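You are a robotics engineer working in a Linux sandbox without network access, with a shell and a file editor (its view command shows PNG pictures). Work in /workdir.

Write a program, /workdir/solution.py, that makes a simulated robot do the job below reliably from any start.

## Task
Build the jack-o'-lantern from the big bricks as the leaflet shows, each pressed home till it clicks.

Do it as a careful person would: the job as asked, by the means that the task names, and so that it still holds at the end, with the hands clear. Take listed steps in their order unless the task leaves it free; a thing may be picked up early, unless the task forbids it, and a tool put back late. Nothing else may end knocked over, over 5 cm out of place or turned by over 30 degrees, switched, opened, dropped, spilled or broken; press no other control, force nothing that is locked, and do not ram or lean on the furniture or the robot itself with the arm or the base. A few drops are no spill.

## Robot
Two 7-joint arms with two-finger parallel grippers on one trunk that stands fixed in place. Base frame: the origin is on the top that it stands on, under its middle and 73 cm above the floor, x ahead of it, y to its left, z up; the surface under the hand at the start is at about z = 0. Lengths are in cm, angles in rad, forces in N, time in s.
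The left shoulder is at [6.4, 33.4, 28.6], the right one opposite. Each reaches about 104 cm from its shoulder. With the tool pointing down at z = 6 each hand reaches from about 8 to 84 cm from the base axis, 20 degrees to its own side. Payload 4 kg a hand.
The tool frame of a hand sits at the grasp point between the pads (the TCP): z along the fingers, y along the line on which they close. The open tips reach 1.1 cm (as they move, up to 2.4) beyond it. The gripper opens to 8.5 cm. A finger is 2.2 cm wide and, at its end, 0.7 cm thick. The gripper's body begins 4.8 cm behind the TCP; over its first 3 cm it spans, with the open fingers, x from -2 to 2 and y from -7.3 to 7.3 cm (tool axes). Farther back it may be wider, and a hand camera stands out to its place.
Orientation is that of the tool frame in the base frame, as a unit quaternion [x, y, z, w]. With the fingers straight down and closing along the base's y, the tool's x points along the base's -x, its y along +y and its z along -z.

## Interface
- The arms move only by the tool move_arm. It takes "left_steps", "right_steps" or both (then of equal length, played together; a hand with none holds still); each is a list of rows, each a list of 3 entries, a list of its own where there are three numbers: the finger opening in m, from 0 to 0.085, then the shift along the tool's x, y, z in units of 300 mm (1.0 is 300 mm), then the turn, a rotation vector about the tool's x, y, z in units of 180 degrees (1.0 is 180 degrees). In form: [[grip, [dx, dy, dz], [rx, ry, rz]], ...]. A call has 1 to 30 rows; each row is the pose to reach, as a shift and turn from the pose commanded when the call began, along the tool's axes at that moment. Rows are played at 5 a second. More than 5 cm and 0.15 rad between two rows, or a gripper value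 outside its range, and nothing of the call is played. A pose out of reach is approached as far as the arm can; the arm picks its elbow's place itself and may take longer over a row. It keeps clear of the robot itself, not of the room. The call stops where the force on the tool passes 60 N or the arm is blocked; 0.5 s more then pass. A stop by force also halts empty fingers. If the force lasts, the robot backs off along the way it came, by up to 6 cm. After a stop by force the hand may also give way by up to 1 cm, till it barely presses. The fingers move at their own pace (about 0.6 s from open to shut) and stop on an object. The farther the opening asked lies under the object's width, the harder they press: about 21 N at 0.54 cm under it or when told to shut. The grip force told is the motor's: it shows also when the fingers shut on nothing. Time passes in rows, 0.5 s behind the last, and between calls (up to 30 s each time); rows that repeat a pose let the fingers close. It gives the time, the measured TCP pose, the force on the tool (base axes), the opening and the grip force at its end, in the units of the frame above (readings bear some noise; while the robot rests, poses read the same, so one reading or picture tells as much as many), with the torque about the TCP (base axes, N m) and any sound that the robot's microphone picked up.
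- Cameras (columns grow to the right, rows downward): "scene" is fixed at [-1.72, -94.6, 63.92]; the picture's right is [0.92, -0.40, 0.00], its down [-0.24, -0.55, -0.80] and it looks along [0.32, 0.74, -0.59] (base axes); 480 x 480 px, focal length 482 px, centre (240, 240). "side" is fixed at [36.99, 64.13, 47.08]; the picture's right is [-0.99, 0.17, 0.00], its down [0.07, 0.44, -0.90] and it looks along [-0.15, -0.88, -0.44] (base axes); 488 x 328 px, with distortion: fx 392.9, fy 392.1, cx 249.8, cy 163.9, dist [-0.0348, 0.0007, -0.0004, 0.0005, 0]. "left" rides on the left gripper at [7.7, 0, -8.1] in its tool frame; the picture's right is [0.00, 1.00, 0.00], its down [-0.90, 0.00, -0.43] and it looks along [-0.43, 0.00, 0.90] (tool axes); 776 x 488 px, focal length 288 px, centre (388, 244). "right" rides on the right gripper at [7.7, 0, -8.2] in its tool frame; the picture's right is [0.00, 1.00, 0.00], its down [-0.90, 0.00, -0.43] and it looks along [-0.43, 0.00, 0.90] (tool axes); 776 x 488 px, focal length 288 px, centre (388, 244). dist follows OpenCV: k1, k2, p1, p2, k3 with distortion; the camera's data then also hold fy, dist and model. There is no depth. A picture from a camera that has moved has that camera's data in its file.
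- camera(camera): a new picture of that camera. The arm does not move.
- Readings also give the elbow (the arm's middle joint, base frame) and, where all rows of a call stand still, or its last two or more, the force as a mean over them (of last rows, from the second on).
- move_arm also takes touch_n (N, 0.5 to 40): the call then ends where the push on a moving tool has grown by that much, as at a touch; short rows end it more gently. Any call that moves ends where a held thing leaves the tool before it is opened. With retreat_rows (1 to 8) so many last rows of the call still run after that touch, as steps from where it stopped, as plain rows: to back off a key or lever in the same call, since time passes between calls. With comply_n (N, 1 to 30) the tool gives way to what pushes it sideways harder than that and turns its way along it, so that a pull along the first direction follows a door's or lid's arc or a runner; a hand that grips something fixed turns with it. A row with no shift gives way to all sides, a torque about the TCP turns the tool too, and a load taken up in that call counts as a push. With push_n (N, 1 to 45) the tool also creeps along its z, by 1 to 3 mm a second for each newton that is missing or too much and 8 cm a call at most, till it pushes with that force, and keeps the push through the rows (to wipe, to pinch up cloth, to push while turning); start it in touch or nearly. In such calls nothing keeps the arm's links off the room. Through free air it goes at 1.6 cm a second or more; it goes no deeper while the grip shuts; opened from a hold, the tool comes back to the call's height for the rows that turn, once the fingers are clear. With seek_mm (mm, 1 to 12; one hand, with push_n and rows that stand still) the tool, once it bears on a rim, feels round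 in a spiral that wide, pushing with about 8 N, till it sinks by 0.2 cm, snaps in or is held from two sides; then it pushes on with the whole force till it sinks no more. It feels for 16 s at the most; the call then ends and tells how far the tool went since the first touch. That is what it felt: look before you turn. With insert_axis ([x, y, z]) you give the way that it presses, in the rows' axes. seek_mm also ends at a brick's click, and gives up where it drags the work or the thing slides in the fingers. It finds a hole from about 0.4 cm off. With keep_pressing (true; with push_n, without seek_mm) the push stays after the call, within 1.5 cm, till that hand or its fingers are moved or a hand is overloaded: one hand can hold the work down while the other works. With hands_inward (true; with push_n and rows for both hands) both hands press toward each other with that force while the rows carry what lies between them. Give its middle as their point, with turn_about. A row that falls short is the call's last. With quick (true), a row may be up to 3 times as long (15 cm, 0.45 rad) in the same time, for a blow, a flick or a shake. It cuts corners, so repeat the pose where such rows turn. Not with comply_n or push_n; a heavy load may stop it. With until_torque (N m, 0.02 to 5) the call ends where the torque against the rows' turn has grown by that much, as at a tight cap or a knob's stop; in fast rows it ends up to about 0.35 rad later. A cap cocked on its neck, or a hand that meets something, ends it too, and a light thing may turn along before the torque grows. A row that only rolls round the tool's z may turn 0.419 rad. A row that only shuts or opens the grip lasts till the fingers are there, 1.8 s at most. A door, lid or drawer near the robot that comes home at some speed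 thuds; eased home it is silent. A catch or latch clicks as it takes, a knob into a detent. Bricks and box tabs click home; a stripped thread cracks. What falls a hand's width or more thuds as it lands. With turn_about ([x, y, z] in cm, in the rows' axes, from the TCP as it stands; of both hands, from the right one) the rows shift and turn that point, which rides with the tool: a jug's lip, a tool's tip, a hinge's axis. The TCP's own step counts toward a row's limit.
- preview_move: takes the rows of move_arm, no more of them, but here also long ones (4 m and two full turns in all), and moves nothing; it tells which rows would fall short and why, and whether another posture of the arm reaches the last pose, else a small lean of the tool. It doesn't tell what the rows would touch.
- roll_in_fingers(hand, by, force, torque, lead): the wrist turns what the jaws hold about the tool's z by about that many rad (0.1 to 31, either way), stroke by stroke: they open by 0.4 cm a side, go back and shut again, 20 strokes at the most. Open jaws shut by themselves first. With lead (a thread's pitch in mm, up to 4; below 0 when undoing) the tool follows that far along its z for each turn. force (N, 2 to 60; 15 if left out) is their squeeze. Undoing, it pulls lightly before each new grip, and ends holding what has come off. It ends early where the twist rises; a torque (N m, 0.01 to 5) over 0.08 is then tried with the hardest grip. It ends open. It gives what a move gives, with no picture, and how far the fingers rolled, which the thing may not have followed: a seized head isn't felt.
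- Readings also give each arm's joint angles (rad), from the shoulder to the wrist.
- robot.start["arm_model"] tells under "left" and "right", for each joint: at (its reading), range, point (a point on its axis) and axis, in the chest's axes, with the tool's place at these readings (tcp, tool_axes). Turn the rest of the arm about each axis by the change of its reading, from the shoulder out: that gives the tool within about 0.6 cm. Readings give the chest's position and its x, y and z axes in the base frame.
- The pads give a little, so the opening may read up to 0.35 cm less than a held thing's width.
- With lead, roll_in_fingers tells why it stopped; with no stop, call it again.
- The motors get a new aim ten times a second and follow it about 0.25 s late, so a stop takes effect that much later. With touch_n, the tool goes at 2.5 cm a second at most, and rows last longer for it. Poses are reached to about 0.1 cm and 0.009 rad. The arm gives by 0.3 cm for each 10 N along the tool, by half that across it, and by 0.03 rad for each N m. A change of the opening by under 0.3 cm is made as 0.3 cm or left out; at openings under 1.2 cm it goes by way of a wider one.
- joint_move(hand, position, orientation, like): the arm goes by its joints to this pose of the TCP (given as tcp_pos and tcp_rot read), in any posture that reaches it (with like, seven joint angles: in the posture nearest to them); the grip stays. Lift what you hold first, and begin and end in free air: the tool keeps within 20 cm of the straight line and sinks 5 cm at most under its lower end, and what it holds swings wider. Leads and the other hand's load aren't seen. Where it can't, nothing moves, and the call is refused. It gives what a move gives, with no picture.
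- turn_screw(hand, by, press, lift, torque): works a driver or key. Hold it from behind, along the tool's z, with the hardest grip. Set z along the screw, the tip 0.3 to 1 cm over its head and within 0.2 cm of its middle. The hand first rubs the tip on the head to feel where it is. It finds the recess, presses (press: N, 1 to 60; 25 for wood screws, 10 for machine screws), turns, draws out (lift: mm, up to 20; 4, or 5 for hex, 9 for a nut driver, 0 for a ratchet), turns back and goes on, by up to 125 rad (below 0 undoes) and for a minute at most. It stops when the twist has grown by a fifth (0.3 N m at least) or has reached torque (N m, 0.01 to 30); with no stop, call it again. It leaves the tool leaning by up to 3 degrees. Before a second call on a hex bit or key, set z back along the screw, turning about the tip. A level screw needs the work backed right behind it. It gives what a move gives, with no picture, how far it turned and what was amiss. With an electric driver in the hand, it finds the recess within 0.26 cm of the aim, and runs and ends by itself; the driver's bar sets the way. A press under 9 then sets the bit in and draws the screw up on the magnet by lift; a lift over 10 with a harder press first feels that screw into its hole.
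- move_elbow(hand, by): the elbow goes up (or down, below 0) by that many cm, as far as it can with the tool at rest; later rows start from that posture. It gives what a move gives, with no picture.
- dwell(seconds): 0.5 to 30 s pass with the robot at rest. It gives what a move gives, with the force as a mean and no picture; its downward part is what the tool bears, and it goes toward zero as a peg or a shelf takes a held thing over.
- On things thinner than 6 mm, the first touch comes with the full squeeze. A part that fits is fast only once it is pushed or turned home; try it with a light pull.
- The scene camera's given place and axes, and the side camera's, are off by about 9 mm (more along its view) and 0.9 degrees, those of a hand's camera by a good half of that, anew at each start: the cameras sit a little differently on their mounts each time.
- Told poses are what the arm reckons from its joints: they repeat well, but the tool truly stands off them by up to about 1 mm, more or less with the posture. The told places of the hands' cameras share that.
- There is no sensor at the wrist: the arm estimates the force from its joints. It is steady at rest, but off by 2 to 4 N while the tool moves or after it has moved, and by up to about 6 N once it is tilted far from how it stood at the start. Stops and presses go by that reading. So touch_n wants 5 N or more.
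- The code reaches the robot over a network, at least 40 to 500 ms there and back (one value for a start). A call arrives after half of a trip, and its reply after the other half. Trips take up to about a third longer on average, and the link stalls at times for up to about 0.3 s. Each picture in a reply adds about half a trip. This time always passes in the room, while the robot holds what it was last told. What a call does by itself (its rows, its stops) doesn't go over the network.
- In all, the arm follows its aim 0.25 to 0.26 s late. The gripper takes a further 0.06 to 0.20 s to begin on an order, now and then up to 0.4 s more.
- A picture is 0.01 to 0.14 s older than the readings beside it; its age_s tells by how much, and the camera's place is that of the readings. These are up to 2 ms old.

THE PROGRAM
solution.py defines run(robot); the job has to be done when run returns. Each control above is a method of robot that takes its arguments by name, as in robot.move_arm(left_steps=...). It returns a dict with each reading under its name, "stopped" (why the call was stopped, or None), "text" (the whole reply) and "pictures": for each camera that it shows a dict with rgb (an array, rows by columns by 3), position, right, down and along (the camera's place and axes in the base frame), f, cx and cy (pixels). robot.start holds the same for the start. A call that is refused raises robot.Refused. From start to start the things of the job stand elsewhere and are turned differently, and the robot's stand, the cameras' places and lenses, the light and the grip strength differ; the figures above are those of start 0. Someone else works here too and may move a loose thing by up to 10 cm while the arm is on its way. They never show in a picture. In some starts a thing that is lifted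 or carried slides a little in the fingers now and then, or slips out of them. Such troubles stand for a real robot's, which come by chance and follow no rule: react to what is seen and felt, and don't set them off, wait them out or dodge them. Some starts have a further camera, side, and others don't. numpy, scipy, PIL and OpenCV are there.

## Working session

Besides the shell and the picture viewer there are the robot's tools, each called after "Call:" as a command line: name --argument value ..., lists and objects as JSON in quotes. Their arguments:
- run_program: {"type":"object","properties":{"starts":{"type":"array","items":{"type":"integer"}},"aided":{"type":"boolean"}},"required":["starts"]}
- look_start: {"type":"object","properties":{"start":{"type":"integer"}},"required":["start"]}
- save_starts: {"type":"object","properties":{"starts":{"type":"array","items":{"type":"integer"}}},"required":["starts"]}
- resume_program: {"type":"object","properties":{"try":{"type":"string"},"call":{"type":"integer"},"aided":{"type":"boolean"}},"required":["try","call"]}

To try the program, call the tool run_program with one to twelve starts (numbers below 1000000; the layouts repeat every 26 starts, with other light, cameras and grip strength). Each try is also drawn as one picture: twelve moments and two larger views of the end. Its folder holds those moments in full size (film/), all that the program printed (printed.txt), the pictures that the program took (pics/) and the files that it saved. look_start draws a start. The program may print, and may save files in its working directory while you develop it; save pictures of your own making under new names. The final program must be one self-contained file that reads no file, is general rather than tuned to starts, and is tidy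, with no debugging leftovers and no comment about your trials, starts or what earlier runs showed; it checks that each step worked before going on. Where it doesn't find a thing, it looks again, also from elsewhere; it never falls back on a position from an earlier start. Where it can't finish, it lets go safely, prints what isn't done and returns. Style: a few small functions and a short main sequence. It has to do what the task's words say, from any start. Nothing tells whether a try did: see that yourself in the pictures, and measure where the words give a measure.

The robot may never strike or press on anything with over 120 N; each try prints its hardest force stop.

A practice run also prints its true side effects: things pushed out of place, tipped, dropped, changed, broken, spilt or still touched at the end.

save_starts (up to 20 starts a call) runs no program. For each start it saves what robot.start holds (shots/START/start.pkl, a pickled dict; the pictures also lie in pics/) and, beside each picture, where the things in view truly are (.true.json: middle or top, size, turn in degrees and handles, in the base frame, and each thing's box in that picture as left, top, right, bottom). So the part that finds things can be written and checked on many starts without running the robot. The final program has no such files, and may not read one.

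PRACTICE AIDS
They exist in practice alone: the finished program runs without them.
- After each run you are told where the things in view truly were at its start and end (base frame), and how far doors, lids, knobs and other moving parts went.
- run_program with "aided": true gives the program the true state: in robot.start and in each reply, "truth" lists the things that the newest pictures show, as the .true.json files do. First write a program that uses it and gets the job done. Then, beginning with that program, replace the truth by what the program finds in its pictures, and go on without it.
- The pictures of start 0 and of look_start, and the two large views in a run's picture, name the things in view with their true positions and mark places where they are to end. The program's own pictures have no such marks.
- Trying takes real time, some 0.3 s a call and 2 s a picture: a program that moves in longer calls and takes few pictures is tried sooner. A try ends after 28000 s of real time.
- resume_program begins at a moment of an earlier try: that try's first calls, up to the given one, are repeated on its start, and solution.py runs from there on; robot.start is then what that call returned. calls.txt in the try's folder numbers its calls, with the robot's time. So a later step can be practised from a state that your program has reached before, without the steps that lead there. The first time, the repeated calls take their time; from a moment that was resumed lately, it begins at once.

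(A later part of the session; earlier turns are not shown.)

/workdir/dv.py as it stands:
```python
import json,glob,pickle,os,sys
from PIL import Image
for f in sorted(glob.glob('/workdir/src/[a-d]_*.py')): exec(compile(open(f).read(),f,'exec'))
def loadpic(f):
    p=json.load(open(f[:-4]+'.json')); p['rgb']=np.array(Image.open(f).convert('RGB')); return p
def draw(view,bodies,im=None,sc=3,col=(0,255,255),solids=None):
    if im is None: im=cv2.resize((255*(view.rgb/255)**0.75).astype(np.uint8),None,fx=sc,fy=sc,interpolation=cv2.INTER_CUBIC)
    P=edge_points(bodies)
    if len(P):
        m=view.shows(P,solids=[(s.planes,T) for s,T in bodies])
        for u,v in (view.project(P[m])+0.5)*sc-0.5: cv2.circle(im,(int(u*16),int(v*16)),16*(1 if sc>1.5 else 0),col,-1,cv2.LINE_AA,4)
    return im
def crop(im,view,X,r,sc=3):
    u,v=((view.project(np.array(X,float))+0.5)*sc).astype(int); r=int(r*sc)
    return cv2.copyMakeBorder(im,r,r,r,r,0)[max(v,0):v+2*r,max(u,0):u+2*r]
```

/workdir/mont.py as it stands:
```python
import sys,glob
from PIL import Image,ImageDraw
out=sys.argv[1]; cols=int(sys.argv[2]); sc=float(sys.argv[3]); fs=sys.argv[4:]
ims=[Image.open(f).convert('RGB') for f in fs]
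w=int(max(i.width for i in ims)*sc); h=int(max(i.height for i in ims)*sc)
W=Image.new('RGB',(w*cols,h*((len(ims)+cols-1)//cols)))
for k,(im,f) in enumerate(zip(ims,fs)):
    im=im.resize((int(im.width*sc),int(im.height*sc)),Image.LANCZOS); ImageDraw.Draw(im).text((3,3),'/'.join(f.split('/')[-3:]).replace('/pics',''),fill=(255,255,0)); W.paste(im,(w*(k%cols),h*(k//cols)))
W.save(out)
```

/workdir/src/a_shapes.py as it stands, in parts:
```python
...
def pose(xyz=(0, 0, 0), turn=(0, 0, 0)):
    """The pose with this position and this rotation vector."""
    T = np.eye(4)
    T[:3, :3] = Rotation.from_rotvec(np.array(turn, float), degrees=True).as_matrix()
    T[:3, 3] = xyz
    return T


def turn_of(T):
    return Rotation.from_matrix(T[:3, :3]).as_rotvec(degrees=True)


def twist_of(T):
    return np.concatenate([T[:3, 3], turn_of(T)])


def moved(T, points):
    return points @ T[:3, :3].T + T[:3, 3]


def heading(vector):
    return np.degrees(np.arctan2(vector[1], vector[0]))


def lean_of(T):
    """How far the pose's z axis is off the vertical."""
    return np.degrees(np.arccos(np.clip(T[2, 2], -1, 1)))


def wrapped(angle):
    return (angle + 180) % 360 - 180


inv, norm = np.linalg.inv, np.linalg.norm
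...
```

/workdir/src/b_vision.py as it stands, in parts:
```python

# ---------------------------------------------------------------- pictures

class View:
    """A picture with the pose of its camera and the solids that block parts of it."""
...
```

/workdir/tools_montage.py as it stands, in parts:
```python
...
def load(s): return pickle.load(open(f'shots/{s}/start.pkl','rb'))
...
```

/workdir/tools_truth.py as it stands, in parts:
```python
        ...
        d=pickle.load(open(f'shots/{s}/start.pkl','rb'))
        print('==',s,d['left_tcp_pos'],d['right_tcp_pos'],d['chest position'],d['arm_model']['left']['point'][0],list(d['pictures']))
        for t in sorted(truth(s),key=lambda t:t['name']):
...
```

View /workdir/tmp/a.png

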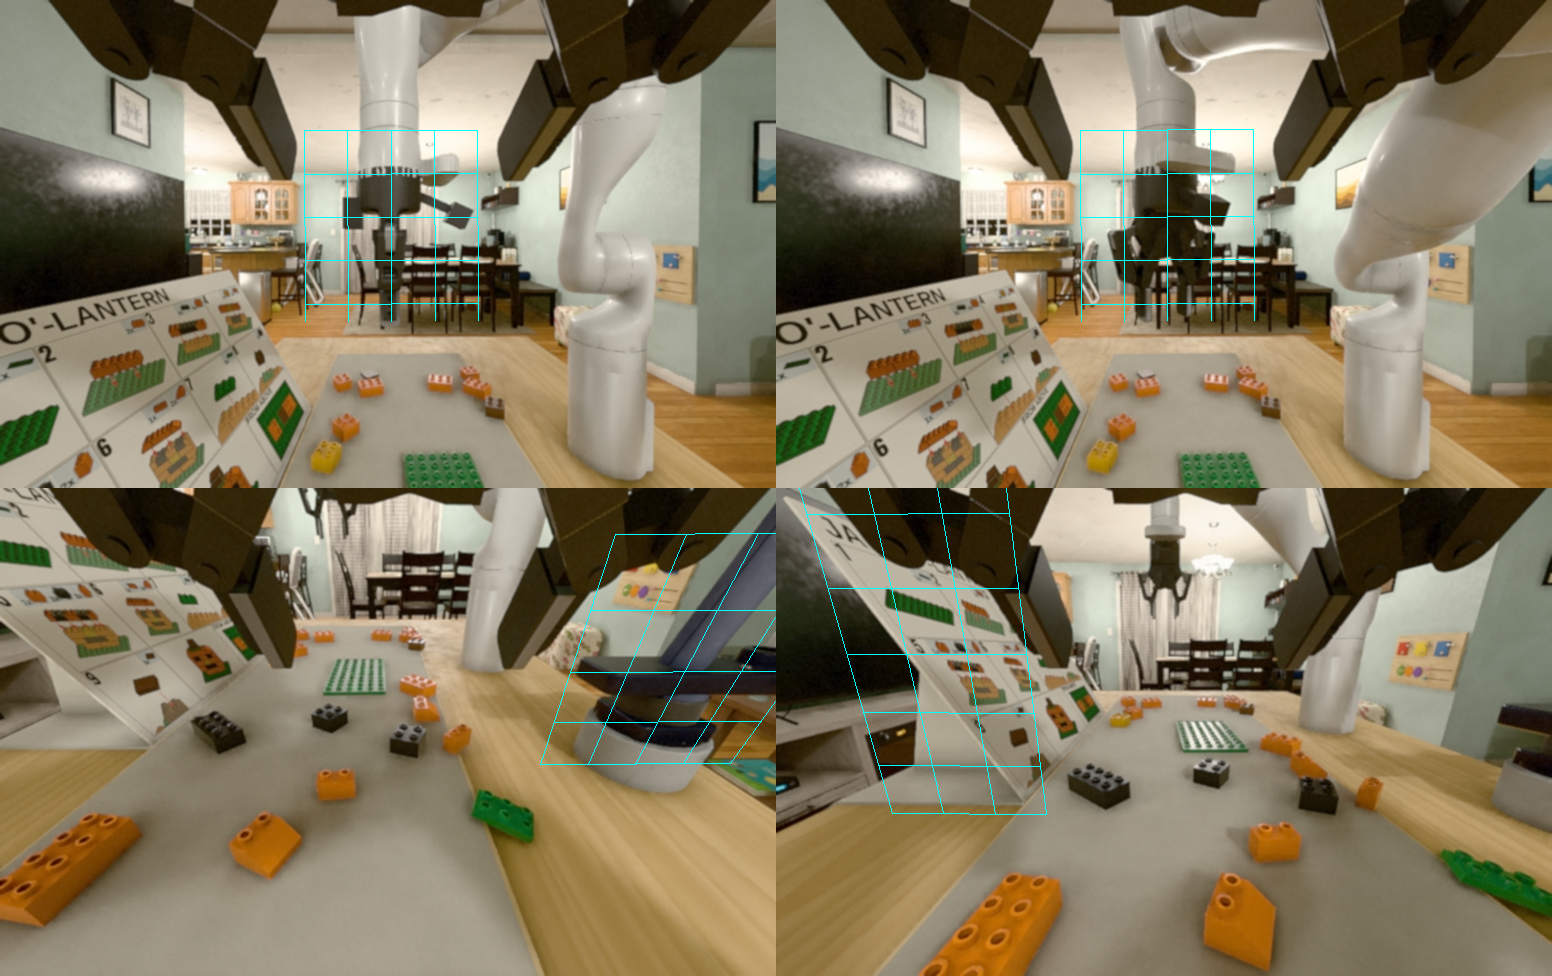

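```bash
cd /workdir
cat > src/c_arm.py <<'E'


# ---------------------------------------------------------------- hands and arms

UPPER_ARM, FOREARM, HAND = 42.1, 31.4, 31.0
DOWN = pose(turn=(180, 0, 0))
WIDE = 8.5


class Blocked(Exception):
    """A move or a step did not go as planned; the job may go on in another way."""


class Stuck(Exception):
    """The job cannot go on."""


def tip_depth(opening):
    """How far the fingertips reach beyond the TCP."""
    return np.interp(opening, (0, 2, 3.2, 4.6, 5.7, 7, WIDE), (2.42, 2.42, 2.34, 2.14, 1.9, 1.58, 1.1))


def hand_boxes(opening):
    """Boxes (low corner, high corner) round the hand: tips, fingers and links in pairs, then palm, wrist, camera."""
    y, tip = opening / 2, tip_depth(opening)
    pairs = [(1.1, y + 0.8, tip - 1.2, tip), (1.2, y + 1.8, tip - 4, tip - 1.2), (2, 5.3 + y / 2, -8.5, tip - 4)]
    boxes = [((-x, min(s * y, s * out), back), (x, max(s * y, s * out), front))
             for x, out, back, front in pairs for s in (-1, 1)]
    return np.array(boxes + [((-2, -4.7, -8.5), (2, 4.7, -4.8)), ((-5.6, -4.7, -35), (4.7, 4.7, -8)),
                             ((0, -3.5, -18), (9.7, 3.5, -8))])


def box_planes(box):
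    return np.column_stack([np.vstack([-np.eye(3), np.eye(3)]), np.concatenate([box[0], -box[1]])])


def box_corners(boxes):
    return np.array([list(itertools.product(*zip(*box))) for box in boxes])


def gaps(tcp, boxes, points):
    """The distance from each of the hand's boxes to the nearest point."""
    local = moved(inv(tcp), points[norm(points[:, :2] - tcp[:2, 3], axis=1) < 32])
    outside = np.maximum(boxes[:, :1] - local, local - boxes[:, 1:]).clip(0)
    return norm(outside, axis=2).min(1, initial=99)


def tool_at(xyz, yaw, tilt=(0, 0, 0)):
    """The tool pointing down with its camera toward yaw, then tilted."""
    return pose(xyz, tilt) @ pose(turn=(0, 0, yaw)) @ DOWN


def yaw_and_tilt(tcp):
    axis = np.cross(tcp[:3, 2], (0, 0, 1))
    tilt = axis / max(norm(axis), 1e-9) * (180 - lean_of(tcp))
    return heading((pose(turn=-tilt) @ tcp)[:3, 0]), tilt


def raised(T, height):
    return pose((0, 0, height)) @ T


def backed(tcp, distance):
    return tcp @ pose((0, 0, -distance))


class Arm:
    def __init__(self, robot, side):
        self.robot, self.side, self.sign = robot, side, 1 if side == "left" else -1
        self.shoulder = np.add(robot.start["chest position"], robot.start["arm_model"][side]["point"][1])
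        self.mount = np.eye(4)
        self.grip = WIDE
        self.load = None
        self.read(robot.start)

    def read(self, reply):
        turn = Rotation.from_quat(reply[f"{self.side}_tcp_rot"]).as_rotvec(degrees=True)
        self.tcp = pose(reply[f"{self.side}_tcp_pos"], turn)
        self.opening = reply[f"{self.side}_gripper_width"]
        self.wrist_roll = -self.sign * np.degrees(reply[f"{self.side}_joint angles"][6])
        return reply

    def rows(self, path):
        back = inv(self.tcp)
        return [[self.grip / 100, list(twist[:3] / 30), list(twist[3:] / 180)]
                for twist in (twist_of(back @ T) for T in path)]

    def play(self, path, **options):
        return self.read(self.robot.move_arm(**{f"{self.side}_steps": self.rows(path)}, **options))

    def steps(self, path, stride=4.5):
        """The path in steps that are short enough for one row each."""
        out = []
        for a, b in zip([self.tcp, *path], path):
            shift, turn = b[:3, 3] - a[:3, 3], turn_of(b @ inv(a))
            count = int(max(norm(shift) / stride, norm(turn) / 8)) + 1
            for part in np.arange(1, count + 1) / count:
                out.append(pose(turn=turn * part) @ a)
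                out[-1][:3, 3] = a[:3, 3] + shift * part
        return out

    def follow(self, path, stride=4.5):
        """Moves along a path through free air."""
        steps = self.steps(path, stride)
        while steps:
            chunk = list(itertools.takewhile(lambda T: norm(turn_of(inv(self.tcp) @ T)) < 170, steps[:28]))
            reply = self.play(self.steps(chunk, 4.95)[:30] if False else chunk)
            steps = steps[len(chunk):]
            off = twist_of(inv(self.tcp) @ chunk[-1])
            if reply["stopped"] or norm(off[:3]) > 1 or norm(off[3:]) > 3:
                raise Blocked(f"the {self.side} hand did not get through: {reply['stopped'] or 'out of reach'}")

    def feel(self, goal, force=5):
        """Moves slowly to the goal; tells whether a touch ended the move."""
        return bool(self.play(self.steps([goal], 0.25), touch_n=force)["stopped"])

    def jaws(self, opening):
        self.grip = float(np.clip(opening, 0, WIDE))
        self.play([self.tcp])

    def reaches(self, path):
        steps = self.steps(path)
        picks = np.linspace(len(steps) - 1, 0, min(len(steps), 30)).round().astype(int)[::-1]
        reply = self.robot.preview_move(**{f"{self.side}_steps": self.rows([steps[k] for k in picks])})
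        return "fall short" not in reply["text"]

    def boxes(self):
        """The boxes round the hand and round what it holds."""
        if self.load is None:
            return hand_boxes(self.opening)
        outline = moved(self.load.pose, self.load.shape.outline)
        return np.array([*hand_boxes(self.opening), (outline.min(0), outline.max(0))])

    def look(self):
        blockers = [(box_planes(box), self.tcp) for box in hand_boxes(self.opening)[:7]]
        return View(self.robot.camera(camera=self.side)["pictures"][self.side], self.mount, blockers)

    def span(self, tcp):
        """From the shoulder to the wrist."""
        return backed(tcp, HAND)[:3, 3] - self.shoulder

    def strain(self, tcp):
        """0 for an easy posture, up to about 1 near the joints' limits, infinite beyond them."""
        span, z = self.span(tcp), tcp[:3, 2]
        length = norm(span)
        if not 26.5 < length < 72.3:
            return np.inf
        up = np.array([0, 0, 1]) - span * span[2] / length ** 2
        out = (UPPER_ARM ** 2 - FOREARM ** 2 + length ** 2) / (2 * length)
        forearm = (span * (1 - out / length) - up / norm(up) * np.sqrt(UPPER_ARM ** 2 - out ** 2)) / FOREARM
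        bend = np.degrees(np.arccos(forearm @ z))
        outward = forearm - z * (forearm @ z)
        roll = abs(heading(outward @ tcp[:3, :2]))
        if not 14 < bend < 110 or roll > 160 or np.cross(span, (0, 0, 1)) @ np.cross(z, forearm) < 0:
            return np.inf
        return max(0, (32 - length) / 6, (length - 67) / 5, (28 - bend) / 14, (bend - 95) / 15, (roll - 125) / 35)

    def sweep(self, goal):
        """Poses from here to the goal that turn the way the wrist can and keep it away from the shoulder."""
        ends = []
        for tcp, roll in ((self.tcp, self.wrist_roll), (goal, 0)):
            yaw, tilt = yaw_and_tilt(tcp)
            near = heading(self.span(tcp)) + roll
            ends.append(np.array([*tcp[:3, 3], *tilt, near + wrapped(yaw - near)]))
        change = ends[1] - ends[0]
        count = int(max(norm(change[:3]) / 3.5, norm(change[3:]) / 7.5)) + 1
        least = min(31, *(norm(self.span(tcp)[:2]) for tcp in (self.tcp, goal)))
        path = []
        for state in np.linspace(*ends, count + 1):
            tcp = tool_at(state[:3], state[6], state[3:6])
            flat = self.span(tcp)[:2]
            tcp[:2, 3] += flat * max(0, least / norm(flat) - 1)
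            path.append(tcp)
        return path
E
sed -i 's/reply = self.play(self.steps(chunk, 4.95)\[:30\] if False else chunk)/reply = self.play(chunk)/' src/c_arm.py
cat > t3.py <<'E'
from dv import *
# colour study on the survey pictures
fs=['runs/004_start3/pics/035_right.png','runs/004_start14/pics/018_left.png','runs/005_start0/pics/039_left.png']
out=[]
for f in fs:
    v=View(loadpic(f),np.eye(4))
    L=np.log(cv2.GaussianBlur(v.rgb,(0,0),1.0)+4)
    rg=L[...,0]-L[...,1]; gb=L[...,1]-L[...,2]
    cm=lambda a,lo,hi: cv2.applyColorMap(((a-lo)/(hi-lo)*255).clip(0,255).astype(np.uint8),cv2.COLORMAP_TURBO)[...,::-1]
    out.append(np.hstack([cm(rg,0,1),cm(gb,0,2),cm(np.exp(L[...,1]),0,128)]))
im=np.vstack(out); Image.fromarray(im).resize((1940,1220)).save('tmp/a.png')
E
python3 t3.py
```

```text
(no output)
```

View /workdir/tmp/a.png

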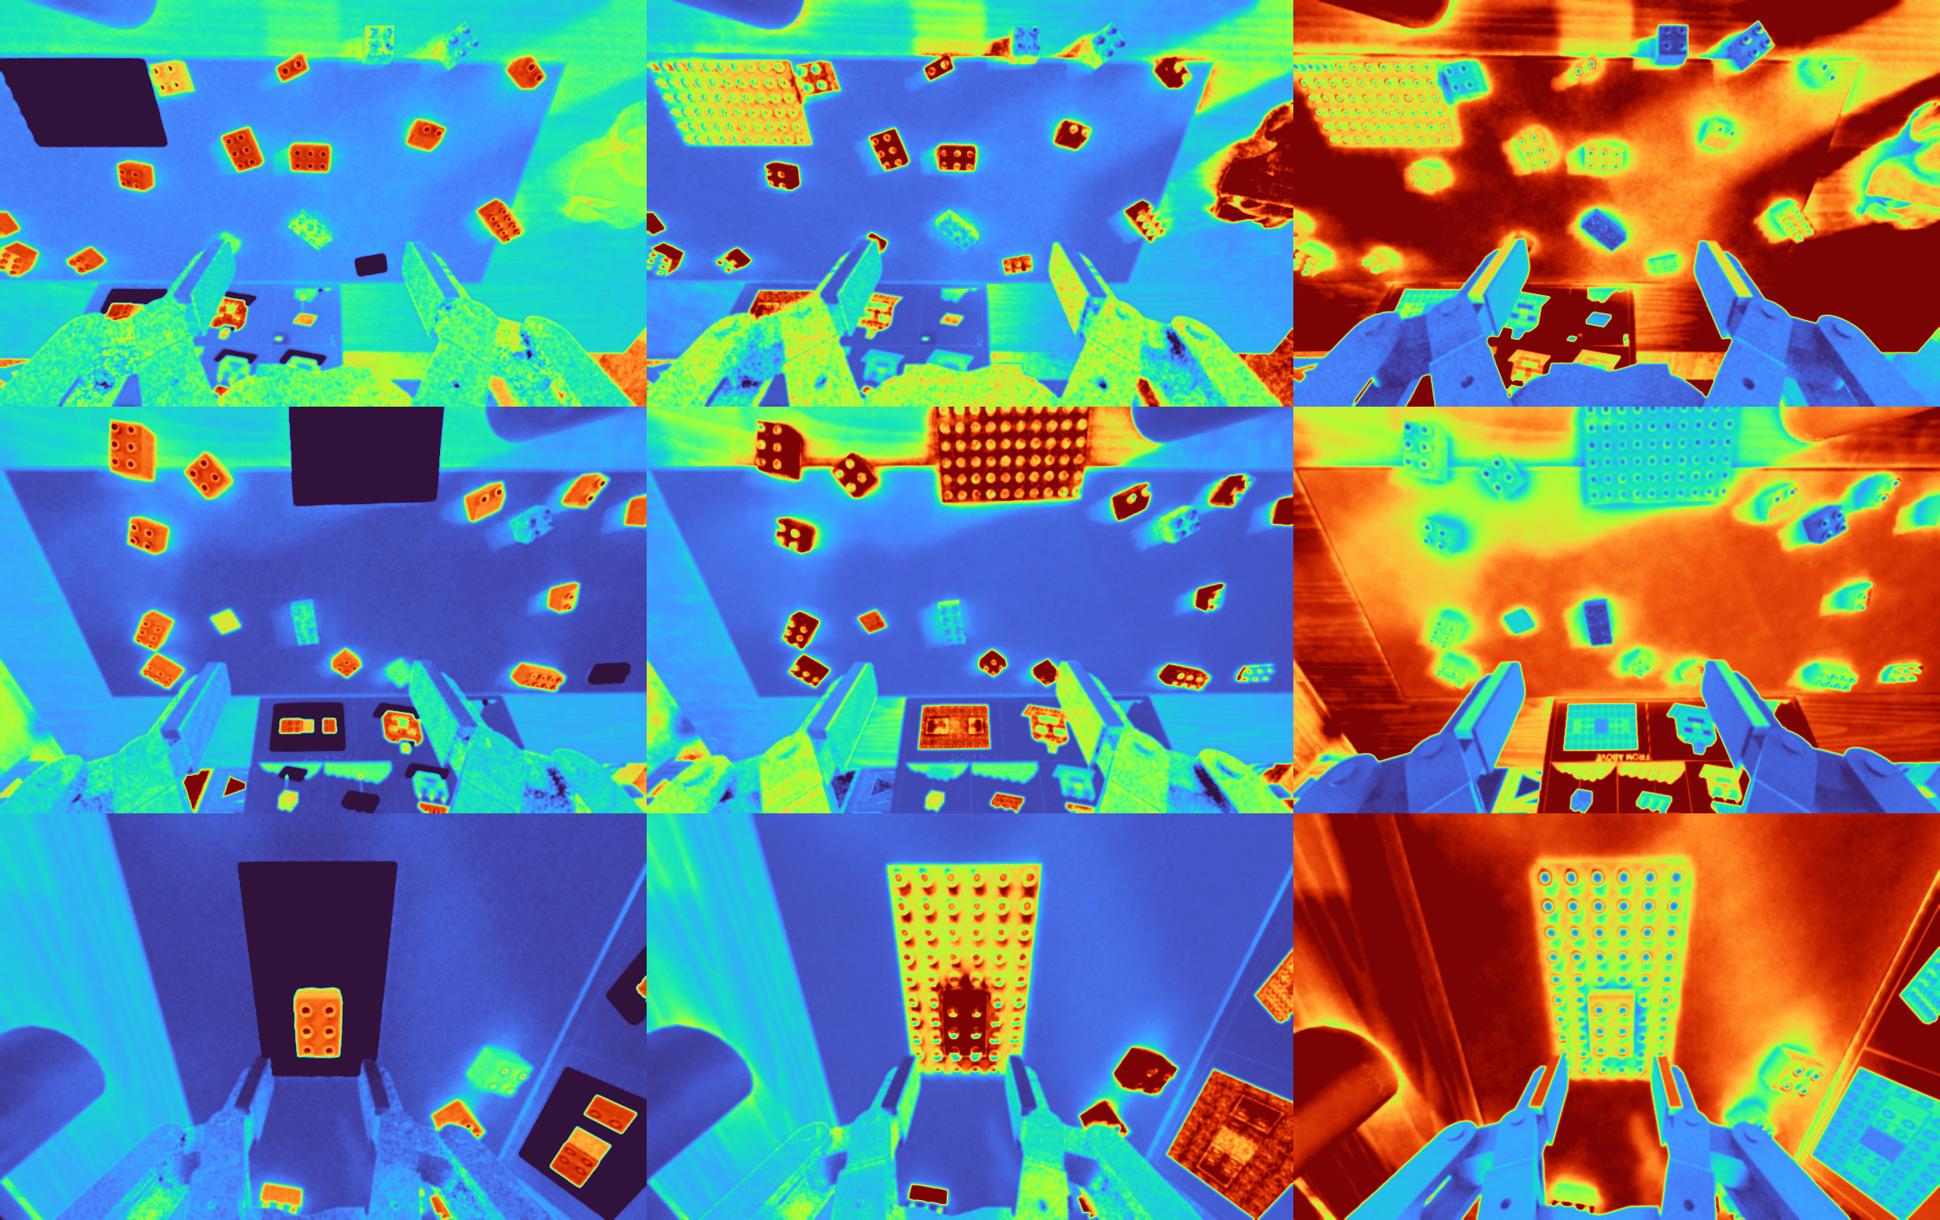

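```bash
cd /workdir; python3 - <<'E'
s=open('src/c_arm.py').read()
i=s.index("    def sweep(self, goal):")
s=s[:i]+'''    def sweep(self, goal):
        """Poses from here to the goal that turn the way the wrist can and swing wide of the robot's posts."""
        ends = []
        for tcp, roll in ((self.tcp, self.wrist_roll), (goal, 0)):
            yaw, tilt = yaw_and_tilt(tcp)
            near = heading(self.span(tcp)) + roll
            ends.append(np.array([*tcp[:3, 3], *tilt, near + wrapped(yaw - near)]))
        change = ends[1] - ends[0]
        count = int(max(norm(change[:3]) / 3.5, norm(change[3:]) / 7.5)) + 1
        path = [tool_at(state[:3], state[6], state[3:6]) for state in np.linspace(*ends, count + 1)]
        for post, back, radius in [(post, 8, 20) for post in self.posts] + [(self.shoulder[:2], HAND, 31)]:
            offsets = [backed(tcp, back)[:2, 3] - post for tcp in path]
            for k, offset in enumerate(offsets):
                least = min(radius, norm(offsets[0]) + 2 * k, norm(offsets[-1]) + 2 * (count - k))
                path[k][:2, 3] += offset * max(0, least / norm(offset) - 1)
        return path
'''
s=s.replace('''        self.mount = np.eye(4)
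''','''        self.posts = [np.zeros(2)] + [np.array(model["point"][0][:2]) for model in robot.start["arm_model"].values()]
        self.mount = np.eye(4)
''')
open('src/c_arm.py','w').write(s)
E
cat > exp.py <<'E'
def run(robot):
    arms=[Arm(robot,s) for s in('left','right')]
    T=robot.start['truth']
    def go(a,g):
        try: a.follow(a.sweep(g))
        except Blocked as e: print(e)
    def park(a): go(a,tool_at((20,a.sign*68,28),a.sign*60))
    for a in arms:
        a.follow([raised(a.tcp,34-a.tcp[2,3])]); go(a,tool_at((32,a.sign*56,34),a.sign*90))
    yc=np.mean([t['centre'][1] for t in T])
    for a in arms:
        for y in (56,32,8):
            go(a,tool_at((33,a.sign*y,24),a.sign*90)); a.look()
        ys=[y for y in yc+np.array([-33,-11,11,33]) if y*a.sign>0]
        for y in ys:
            g=tool_at((36,y,11),a.sign*70 if y*a.sign>20 else a.sign*30)
            go(a,raised(g,10)); go(a,g); a.look(); go(a,raised(g,10))
        g=tool_at((20,a.sign*(5 if abs(yc)<15 or yc*a.sign<0 else 60),12),-a.sign*20 if abs(yc)<15 or yc*a.sign<0 else a.sign*60)
        go(a,raised(g,10)); go(a,g); a.look(); go(a,raised(g,10))
        park(a)
E
cat src/[a-c]_*.py exp.py > solution.py
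```

```text
(no output)
```

Call:
run_program --starts '[0,3,8,13,14,15,20,22]' --aided true

```text
start 0: the program ran to its end; ended at 83 s after 43 calls; force stops 0; side effects: none; picture: runs/008_start0/film.png
truly, at the start (base frame, cm): green base plate middle [31.0, -23.6, 1.4], turned -89.0 degrees; orange two-by-three brick middle [41.5, -49.2, 2.1], turned -165.0 degrees; orange two-by-three brick middle [20.0, -48.6, 2.1], turned 137.0 degrees; orange two-by-two brick middle [19.7, -54.7, 2.1], turned 11.0 degrees; black two-by-four brick middle [45.1, -3.3, 2.1], turned -41.0 degrees; orange two-by-two brick middle [44.9, -37.0, 2.1], turned -45.0 degrees; orange two-by-three brick middle [21.1, -16.5, 2.1], turned 133.0 degrees; yellow two-by-two brick middle [46.7, -30.7, 2.1], turned -16.0 degrees; orange two-by-three brick middle [27.0, -50.7, 2.1], turned 167.0 degrees; orange one-by-two brick middle [30.3, 5.8, 2.1], turned 6.0 degrees; black two-by-two brick middle [32.9, -6.4, 2.1], turned 58.0 degrees; orange two-by-two brick middle [47.6, -51.3, 2.1], turned 120.0 degrees; black two-by-two brick middle [23.6, -1.3, 2.1], turned 69.0 degrees; orange one-by-two brick middle [18.2, -1.6, 2.1], turned 46.0 degrees; orange two-by-two sloped brick middle [20.7, -8.8, 2.1], turned 180.0 degrees; orange two-by-four brick middle [46.3, 13.2, 2.1], turned 81.0 degrees
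truly, at the end (base frame, cm): green base plate middle [31.0, -23.6, 1.4], turned -89.0 degrees; orange two-by-three brick middle [41.5, -49.2, 2.1], turned -165.0 degrees; orange two-by-three brick middle [20.0, -48.6, 2.1], turned 137.0 degrees; orange two-by-two brick middle [19.7, -54.7, 2.1], turned 11.0 degrees; black two-by-four brick middle [45.1, -3.3, 2.1], turned -41.0 degrees; orange two-by-two brick middle [44.9, -37.0, 2.1], turned -45.0 degrees; orange two-by-three brick middle [21.1, -16.5, 2.1], turned 133.0 degrees; yellow two-by-two brick middle [46.7, -30.7, 2.1], turned -16.0 degrees; orange two-by-three brick middle [27.0, -50.7, 2.1], turned 167.0 degrees; orange one-by-two brick middle [30.3, 5.8, 2.1], turned 6.0 degrees; black two-by-two brick middle [32.9, -6.4, 2.1], turned 58.0 degrees; orange two-by-two brick middle [47.6, -51.3, 2.1], turned 120.0 degrees; black two-by-two brick middle [23.6, -1.3, 2.1], turned 69.0 degrees; orange one-by-two brick middle [18.2, -1.6, 2.1], turned 46.0 degrees; orange two-by-two sloped brick middle [20.7, -8.8, 2.1], turned 180.0 degrees; orange two-by-four brick middle [46.3, 13.2, 2.1], turned 81.0 degrees

start 3: the program ran to its end; ended at 91 s after 43 calls; force stops 0; side effects: none; picture: runs/008_start3/film.png
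truly, at the start (base frame, cm): green base plate middle [18.5, -39.3, 1.4], turned -89.0 degrees; orange two-by-three brick middle [23.5, -21.0, 2.1], turned -162.0 degrees; orange two-by-three brick middle [35.1, -59.5, 2.1], turned -83.0 degrees; orange two-by-two brick middle [38.5, -65.4, 2.1], turned -105.0 degrees; black two-by-four brick middle [35.5, -12.5, 2.1], turned -134.0 degrees; orange two-by-two brick middle [41.5, -48.2, 2.1], turned -155.0 degrees; orange two-by-three brick middle [24.4, -12.4, 2.1], turned -92.0 degrees; yellow two-by-two brick middle [38.6, -25.6, 2.1], turned 143.0 degrees; orange two-by-three brick middle [41.4, -59.0, 2.1], turned -40.0 degrees; orange one-by-two brick middle [14.3, -14.3, 2.1], turned 115.0 degrees; black two-by-two brick middle [11.8, -4.9, 1.7], turned -179.0 degrees; orange two-by-two brick middle [27.2, -35.8, 2.1], turned 78.0 degrees; black two-by-two brick middle [11.9, 3.8, 1.8], turned -140.0 degrees; orange one-by-two brick middle [14.4, 12.2, 2.1], turned 51.0 degrees; orange two-by-two sloped brick middle [42.6, 7.8, 2.1], turned 141.0 degrees; orange two-by-four brick middle [33.7, 15.6, 2.1], turned 44.0 degrees
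truly, at the end (base frame, cm): green base plate middle [18.5, -39.3, 1.4], turned -89.0 degrees; orange two-by-three brick middle [23.5, -21.0, 2.1], turned -162.0 degrees; orange two-by-three brick middle [35.1, -59.5, 2.1], turned -83.0 degrees; orange two-by-two brick middle [38.5, -65.4, 2.1], turned -105.0 degrees; black two-by-four brick middle [35.5, -12.5, 2.1], turned -134.0 degrees; orange two-by-two brick middle [41.5, -48.2, 2.1], turned -155.0 degrees; orange two-by-three brick middle [24.4, -12.4, 2.1], turned -92.0 degrees; yellow two-by-two brick middle [38.6, -25.6, 2.1], turned 143.0 degrees; orange two-by-three brick middle [41.4, -59.0, 2.1], turned -40.0 degrees; orange one-by-two brick middle [14.3, -14.3, 2.1], turned 115.0 degrees; black two-by-two brick middle [11.8, -4.9, 1.7], turned -179.0 degrees; orange two-by-two brick middle [27.2, -35.8, 2.1], turned 78.0 degrees; black two-by-two brick middle [11.9, 3.8, 1.8], turned -140.0 degrees; orange one-by-two brick middle [14.4, 12.2, 2.1], turned 51.0 degrees; orange two-by-two sloped brick middle [42.6, 7.8, 2.1], turned 141.0 degrees; orange two-by-four brick middle [33.7, 15.6, 2.1], turned 44.0 degrees

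start 8: the program ran to its end; ended at 90 s after 44 calls; force stops 0; side effects: none; picture: runs/008_start8/film.png
truly, at the start (base frame, cm): green base plate middle [27.2, -14.3, 1.4], turned 2.0 degrees; orange two-by-three brick middle [39.7, -42.6, 2.1], turned 10.0 degrees; orange two-by-three brick middle [27.4, -27.6, 2.1], turned -69.0 degrees; orange two-by-two brick middle [36.0, -28.8, 2.1], turned 164.0 degrees; black two-by-four brick middle [39.6, 7.3, 2.1], turned 136.0 degrees; orange two-by-two brick middle [42.6, -6.8, 2.1], turned 58.0 degrees; orange two-by-three brick middle [29.6, 5.8, 2.1], turned 64.0 degrees; yellow two-by-two brick middle [38.4, -14.7, 2.1], turned -93.0 degrees; orange two-by-three brick middle [20.4, -28.2, 2.1], turned 66.0 degrees; orange one-by-two brick middle [24.4, 12.2, 2.1], turned 44.0 degrees; black two-by-two brick middle [38.0, 25.4, 2.1], turned -137.0 degrees; orange two-by-two brick middle [26.3, -34.8, 2.1], turned -47.0 degrees; black two-by-two brick middle [27.0, 35.9, 2.1], turned 22.0 degrees; orange one-by-two brick middle [16.6, 26.5, 0.8], turned -84.0 degrees; orange two-by-two sloped brick middle [36.9, 41.5, 2.1], turned -7.0 degrees; orange two-by-four brick middle [48.2, 33.4, 2.1], turned -64.0 degrees
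truly, at the end (base frame, cm): green base plate middle [27.2, -14.3, 1.4], turned 2.0 degrees; orange two-by-three brick middle [39.7, -42.6, 2.1], turned 10.0 degrees; orange two-by-three brick middle [27.4, -27.6, 2.1], turned -69.0 degrees; orange two-by-two brick middle [36.0, -28.8, 2.1], turned 164.0 degrees; black two-by-four brick middle [39.6, 7.3, 2.1], turned 136.0 degrees; orange two-by-two brick middle [42.6, -6.8, 2.1], turned 58.0 degrees; orange two-by-three brick middle [29.6, 5.8, 2.1], turned 64.0 degrees; yellow two-by-two brick middle [38.4, -14.7, 2.1], turned -93.0 degrees; orange two-by-three brick middle [20.4, -28.2, 2.1], turned 66.0 degrees; orange one-by-two brick middle [24.4, 12.2, 2.1], turned 44.0 degrees; black two-by-two brick middle [38.0, 25.4, 2.1], turned -137.0 degrees; orange two-by-two brick middle [26.3, -34.8, 2.1], turned -47.0 degrees; black two-by-two brick middle [27.0, 35.9, 2.1], turned 22.0 degrees; orange one-by-two brick middle [16.6, 26.5, 0.8], turned -84.0 degrees; orange two-by-two sloped brick middle [36.9, 41.5, 2.1], turned -7.0 degrees; orange two-by-four brick middle [48.2, 33.4, 2.1], turned -64.0 degrees

start 13: the program ran to its end; ended at 89 s after 43 calls; force stops 0; side effects: none; picture: runs/008_start13/film.png
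truly, at the start (base frame, cm): green base plate middle [24.2, -1.5, 1.4], turned 102.0 degrees; orange two-by-three brick middle [27.0, -39.9, 2.1], turned 113.0 degrees; orange two-by-three brick middle [35.1, -37.0, 2.1], turned -139.0 degrees; orange two-by-two brick middle [29.5, -25.6, 2.1], turned -175.0 degrees; black two-by-four brick middle [41.9, 12.0, 2.1], turned 140.0 degrees; orange two-by-two brick middle [38.6, -1.6, 2.1], turned 81.0 degrees; orange two-by-three brick middle [14.5, 26.1, 2.1], turned 65.0 degrees; yellow two-by-two brick middle [40.5, 4.8, 2.1], turned 40.0 degrees; orange two-by-three brick middle [16.5, -25.3, 2.1], turned -127.0 degrees; orange one-by-two brick middle [12.0, 43.4, 1.7], turned 10.0 degrees; black two-by-two brick middle [14.9, 37.4, 2.1], turned -35.0 degrees; orange two-by-two brick middle [35.8, -30.4, 2.1], turned -87.0 degrees; black two-by-two brick middle [18.6, 15.8, 2.1], turned -57.0 degrees; orange one-by-two brick middle [10.7, 12.6, 0.8], turned -73.0 degrees; orange two-by-two sloped brick middle [29.4, 36.9, 2.1], turned -170.0 degrees; orange two-by-four brick middle [36.1, 43.2, 2.1], turned -62.0 degrees
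truly, at the end (base frame, cm): green base plate middle [24.2, -1.5, 1.4], turned 102.0 degrees; orange two-by-three brick middle [27.0, -39.9, 2.1], turned 113.0 degrees; orange two-by-three brick middle [35.1, -37.0, 2.1], turned -139.0 degrees; orange two-by-two brick middle [29.5, -25.6, 2.1], turned -175.0 degrees; black two-by-four brick middle [41.9, 12.0, 2.1], turned 140.0 degrees; orange two-by-two brick middle [38.6, -1.6, 2.1], turned 81.0 degrees; orange two-by-three brick middle [14.5, 26.1, 2.1], turned 65.0 degrees; yellow two-by-two brick middle [40.5, 4.8, 2.1], turned 40.0 degrees; orange two-by-three brick middle [16.5, -25.3, 2.1], turned -127.0 degrees; orange one-by-two brick middle [12.0, 43.4, 1.7], turned 10.0 degrees; black two-by-two brick middle [14.9, 37.4, 2.1], turned -35.0 degrees; orange two-by-two brick middle [35.8, -30.4, 2.1], turned -87.0 degrees; black two-by-two brick middle [18.6, 15.8, 2.1], turned -57.0 degrees; orange one-by-two brick middle [10.7, 12.6, 0.8], turned -73.0 degrees; orange two-by-two sloped brick middle [29.4, 36.9, 2.1], turned -170.0 degrees; orange two-by-four brick middle [36.1, 43.2, 2.1], turned -62.0 degrees

start 14: the program ran to its end; ended at 73 s after 43 calls; force stops 0; side effects: none; picture: runs/008_start14/film.png
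truly, at the start (base frame, cm): green base plate middle [11.8, 16.0, 1.3], turned -88.0 degrees; orange two-by-three brick middle [11.7, -8.9, 1.8], turned 171.0 degrees; orange two-by-three brick middle [40.5, -13.4, 2.1], turned 48.0 degrees; orange two-by-two brick middle [14.1, -1.1, 2.1], turned -54.0 degrees; black two-by-four brick middle [32.2, 8.9, 2.1], turned -173.0 degrees; orange two-by-two brick middle [39.2, 14.9, 2.1], turned 48.0 degrees; orange two-by-three brick middle [17.1, 50.7, 2.1], turned 106.0 degrees; yellow two-by-two brick middle [41.1, 23.5, 2.1], turned -139.0 degrees; orange two-by-three brick middle [33.3, -12.7, 2.1], turned -34.0 degrees; orange one-by-two brick middle [15.5, 41.1, 2.1], turned -23.0 degrees; black two-by-two brick middle [19.1, 36.3, 2.1], turned 35.0 degrees; orange two-by-two brick middle [20.3, -9.6, 2.1], turned -24.0 degrees; black two-by-two brick middle [28.8, 67.3, 2.1], turned 23.0 degrees; orange one-by-two brick middle [19.0, 64.7, 2.1], turned -68.0 degrees; orange two-by-two sloped brick middle [16.7, 30.1, 2.1], turned 27.0 degrees; orange two-by-four brick middle [42.2, 45.7, 2.1], turned -103.0 degrees
truly, at the end (base frame, cm): green base plate middle [11.8, 16.0, 1.3], turned -88.0 degrees; orange two-by-three brick middle [11.7, -8.9, 1.8], turned 171.0 degrees; orange two-by-three brick middle [40.5, -13.4, 2.1], turned 48.0 degrees; orange two-by-two brick middle [14.1, -1.1, 2.1], turned -54.0 degrees; black two-by-four brick middle [32.2, 8.9, 2.1], turned -173.0 degrees; orange two-by-two brick middle [39.2, 14.9, 2.1], turned 48.0 degrees; orange two-by-three brick middle [17.1, 50.7, 2.1], turned 106.0 degrees; yellow two-by-two brick middle [41.1, 23.5, 2.1], turned -139.0 degrees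; orange two-by-three brick middle [33.3, -12.7, 2.1], turned -34.0 degrees; orange one-by-two brick middle [15.5, 41.1, 2.1], turned -23.0 degrees; black two-by-two brick middle [19.1, 36.3, 2.1], turned 35.0 degrees; orange two-by-two brick middle [20.3, -9.6, 2.1], turned -24.0 degrees; black two-by-two brick middle [28.8, 67.3, 2.1], turned 23.0 degrees; orange one-by-two brick middle [19.0, 64.7, 2.1], turned -68.0 degrees; orange two-by-two sloped brick middle [16.7, 30.1, 2.1], turned 27.0 degrees; orange two-by-four brick middle [42.2, 45.7, 2.1], turned -103.0 degrees

start 15: the program ran to its end; ended at 81 s after 43 calls; force stops 0; side effects: none; picture: runs/008_start15/film.png
truly, at the start (base frame, cm): green base plate middle [21.5, -0.1, 1.4], turned -176.0 degrees; orange two-by-three brick middle [45.5, -19.1, 2.1], turned 40.0 degrees; orange two-by-three brick middle [18.2, -13.4, 2.1], turned -97.0 degrees; orange two-by-two brick middle [17.2, -21.9, 1.9], turned -43.0 degrees; black two-by-four brick middle [45.4, 11.5, 2.1], turned -64.0 degrees; orange two-by-two brick middle [44.9, -11.2, 2.1], turned -97.0 degrees; orange two-by-three brick middle [21.6, 51.4, 2.1], turned 20.0 degrees; yellow two-by-two brick middle [38.3, 4.6, 2.1], turned 127.0 degrees; orange two-by-three brick middle [19.0, -28.4, 2.1], turned -90.0 degrees; orange one-by-two brick middle [18.4, 16.3, 2.1], turned 172.0 degrees; black two-by-two brick middle [16.6, 22.2, 1.7], turned -139.0 degrees; orange two-by-two brick middle [37.4, -21.3, 2.1], turned 73.0 degrees; black two-by-two brick middle [36.2, 43.5, 2.1], turned -39.0 degrees; orange one-by-two brick middle [16.7, 35.0, 1.7], turned 177.0 degrees; orange two-by-two sloped brick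 middle [17.9, 39.8, 2.1], turned -160.0 degrees; orange two-by-four brick middle [49.1, 33.5, 2.1], turned 135.0 degrees
truly, at the end (base frame, cm): green base plate middle [21.5, -0.1, 1.4], turned -176.0 degrees; orange two-by-three brick middle [45.5, -19.1, 2.1], turned 40.0 degrees; orange two-by-three brick middle [18.2, -13.4, 2.1], turned -97.0 degrees; orange two-by-two brick middle [17.2, -21.9, 1.9], turned -43.0 degrees; black two-by-four brick middle [45.4, 11.5, 2.1], turned -64.0 degrees; orange two-by-two brick middle [44.9, -11.2, 2.1], turned -97.0 degrees; orange two-by-three brick middle [21.6, 51.4, 2.1], turned 20.0 degrees; yellow two-by-two brick middle [38.3, 4.6, 2.1], turned 127.0 degrees; orange two-by-three brick middle [19.0, -28.4, 2.1], turned -90.0 degrees; orange one-by-two brick middle [18.4, 16.3, 2.1], turned 172.0 degrees; black two-by-two brick middle [16.6, 22.2, 1.7], turned -139.0 degrees; orange two-by-two brick middle [37.4, -21.3, 2.1], turned 73.0 degrees; black two-by-two brick middle [36.2, 43.5, 2.1], turned -39.0 degrees; orange one-by-two brick middle [16.7, 35.0, 1.7], turned 177.0 degrees; orange two-by-two sloped brick middle [17.9, 39.8, 2.1], turned -160.0 degrees; orange two-by-four brick middle [49.1, 33.5, 2.1], turned 135.0 degrees

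start 20: the program ran to its end; ended at 96 s after 44 calls; force stops 0; side effects: none; picture: runs/008_start20/film.png
truly, at the start (base frame, cm): green base plate middle [15.7, -16.7, 1.2], turned -104.0 degrees; orange two-by-three brick middle [30.0, 2.3, 2.1], turned 80.0 degrees; orange two-by-three brick middle [38.2, -40.7, 2.1], turned 1.0 degrees; orange two-by-two brick middle [31.5, -41.7, 2.1], turned -22.0 degrees; black two-by-four brick middle [43.0, 16.0, 2.1], turned 80.0 degrees; orange two-by-two brick middle [46.3, -9.0, 2.1], turned 162.0 degrees; orange two-by-three brick middle [32.7, 12.4, 2.1], turned -151.0 degrees; yellow two-by-two brick middle [39.9, 7.3, 2.1], turned -59.0 degrees; orange two-by-three brick middle [29.5, -29.0, 2.1], turned -72.0 degrees; orange one-by-two brick middle [20.7, 12.5, 2.1], turned 122.0 degrees; black two-by-two brick middle [22.5, 5.9, 2.1], turned -60.0 degrees; orange two-by-two brick middle [32.2, -7.7, 2.1], turned -127.0 degrees; black two-by-two brick middle [20.8, 40.6, 2.1], turned 153.0 degrees; orange one-by-two brick middle [39.1, 25.1, 2.1], turned 157.0 degrees; orange two-by-two sloped brick middle [29.1, 35.0, 2.1], turned -87.0 degrees; orange two-by-four brick middle [46.3, 29.8, 2.1], turned -2.0 degrees
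truly, at the end (base frame, cm): green base plate middle [15.7, -16.7, 1.2], turned -104.0 degrees; orange two-by-three brick middle [30.0, 2.3, 2.1], turned 80.0 degrees; orange two-by-three brick middle [38.2, -40.7, 2.1], turned 1.0 degrees; orange two-by-two brick middle [31.5, -41.7, 2.1], turned -22.0 degrees; black two-by-four brick middle [43.0, 16.0, 2.1], turned 80.0 degrees; orange two-by-two brick middle [46.3, -9.0, 2.1], turned 162.0 degrees; orange two-by-three brick middle [32.7, 12.4, 2.1], turned -151.0 degrees; yellow two-by-two brick middle [39.9, 7.3, 2.1], turned -59.0 degrees; orange two-by-three brick middle [29.5, -29.0, 2.1], turned -72.0 degrees; orange one-by-two brick middle [20.7, 12.5, 2.1], turned 122.0 degrees; black two-by-two brick middle [22.5, 5.9, 2.1], turned -60.0 degrees; orange two-by-two brick middle [32.2, -7.7, 2.1], turned -127.0 degrees; black two-by-two brick middle [20.8, 40.6, 2.1], turned 153.0 degrees; orange one-by-two brick middle [39.1, 25.1, 2.1], turned 157.0 degrees; orange two-by-two sloped brick middle [29.1, 35.0, 2.1], turned -87.0 degrees; orange two-by-four brick middle [46.3, 29.8, 2.1], turned -2.0 degrees

start 22: the program ran to its end; ended at 77 s after 43 calls; force stops 0; side effects: none; picture: runs/008_start22/film.png
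truly, at the start (base frame, cm): green base plate middle [29.4, -4.4, 1.4], turned -89.0 degrees; orange two-by-three brick middle [43.4, -38.0, 2.1], turned -95.0 degrees; orange two-by-three brick middle [17.2, -32.0, 2.1], turned -118.0 degrees; orange two-by-two brick middle [38.2, -37.7, 2.1], turned 56.0 degrees; black two-by-four brick middle [41.2, 2.1, 2.1], turned -25.0 degrees; orange two-by-two brick middle [46.7, -21.6, 2.1], turned 21.0 degrees; orange two-by-three brick middle [46.4, 19.9, 2.1], turned -161.0 degrees; yellow two-by-two brick middle [47.1, -15.8, 2.1], turned -126.0 degrees; orange two-by-three brick middle [30.8, -41.1, 2.1], turned 157.0 degrees; orange one-by-two brick middle [14.9, 38.6, 0.8], turned -120.0 degrees; black two-by-two brick middle [27.9, 10.7, 2.1], turned 178.0 degrees; orange two-by-two brick middle [23.2, -42.1, 2.1], turned 119.0 degrees; black two-by-two brick middle [36.4, 40.3, 2.1], turned 60.0 degrees; orange one-by-two brick middle [21.0, 41.5, 2.1], turned 81.0 degrees; orange two-by-two sloped brick middle [17.1, 31.9, 2.1], turned -52.0 degrees; orange two-by-four brick middle [17.7, 7.4, 2.1], turned -155.0 degrees
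truly, at the end (base frame, cm): green base plate middle [29.4, -4.4, 1.4], turned -89.0 degrees; orange two-by-three brick middle [43.4, -38.0, 2.1], turned -95.0 degrees; orange two-by-three brick middle [17.2, -32.0, 2.1], turned -118.0 degrees; orange two-by-two brick middle [38.2, -37.7, 2.1], turned 56.0 degrees; black two-by-four brick middle [41.2, 2.1, 2.1], turned -25.0 degrees; orange two-by-two brick middle [46.7, -21.6, 2.1], turned 21.0 degrees; orange two-by-three brick middle [46.4, 19.9, 2.1], turned -161.0 degrees; yellow two-by-two brick middle [47.1, -15.8, 2.1], turned -126.0 degrees; orange two-by-three brick middle [30.8, -41.1, 2.1], turned 157.0 degrees; orange one-by-two brick middle [14.9, 38.6, 0.8], turned -120.0 degrees; black two-by-two brick middle [27.9, 10.7, 2.1], turned 178.0 degrees; orange two-by-two brick middle [23.2, -42.1, 2.1], turned 119.0 degrees; black two-by-two brick middle [36.4, 40.3, 2.1], turned 60.0 degrees; orange one-by-two brick middle [21.0, 41.5, 2.1], turned 81.0 degrees; orange two-by-two sloped brick middle [17.1, 31.9, 2.1], turned -52.0 degrees; orange two-by-four brick middle [17.7, 7.4, 2.1], turned -155.0 degrees
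```

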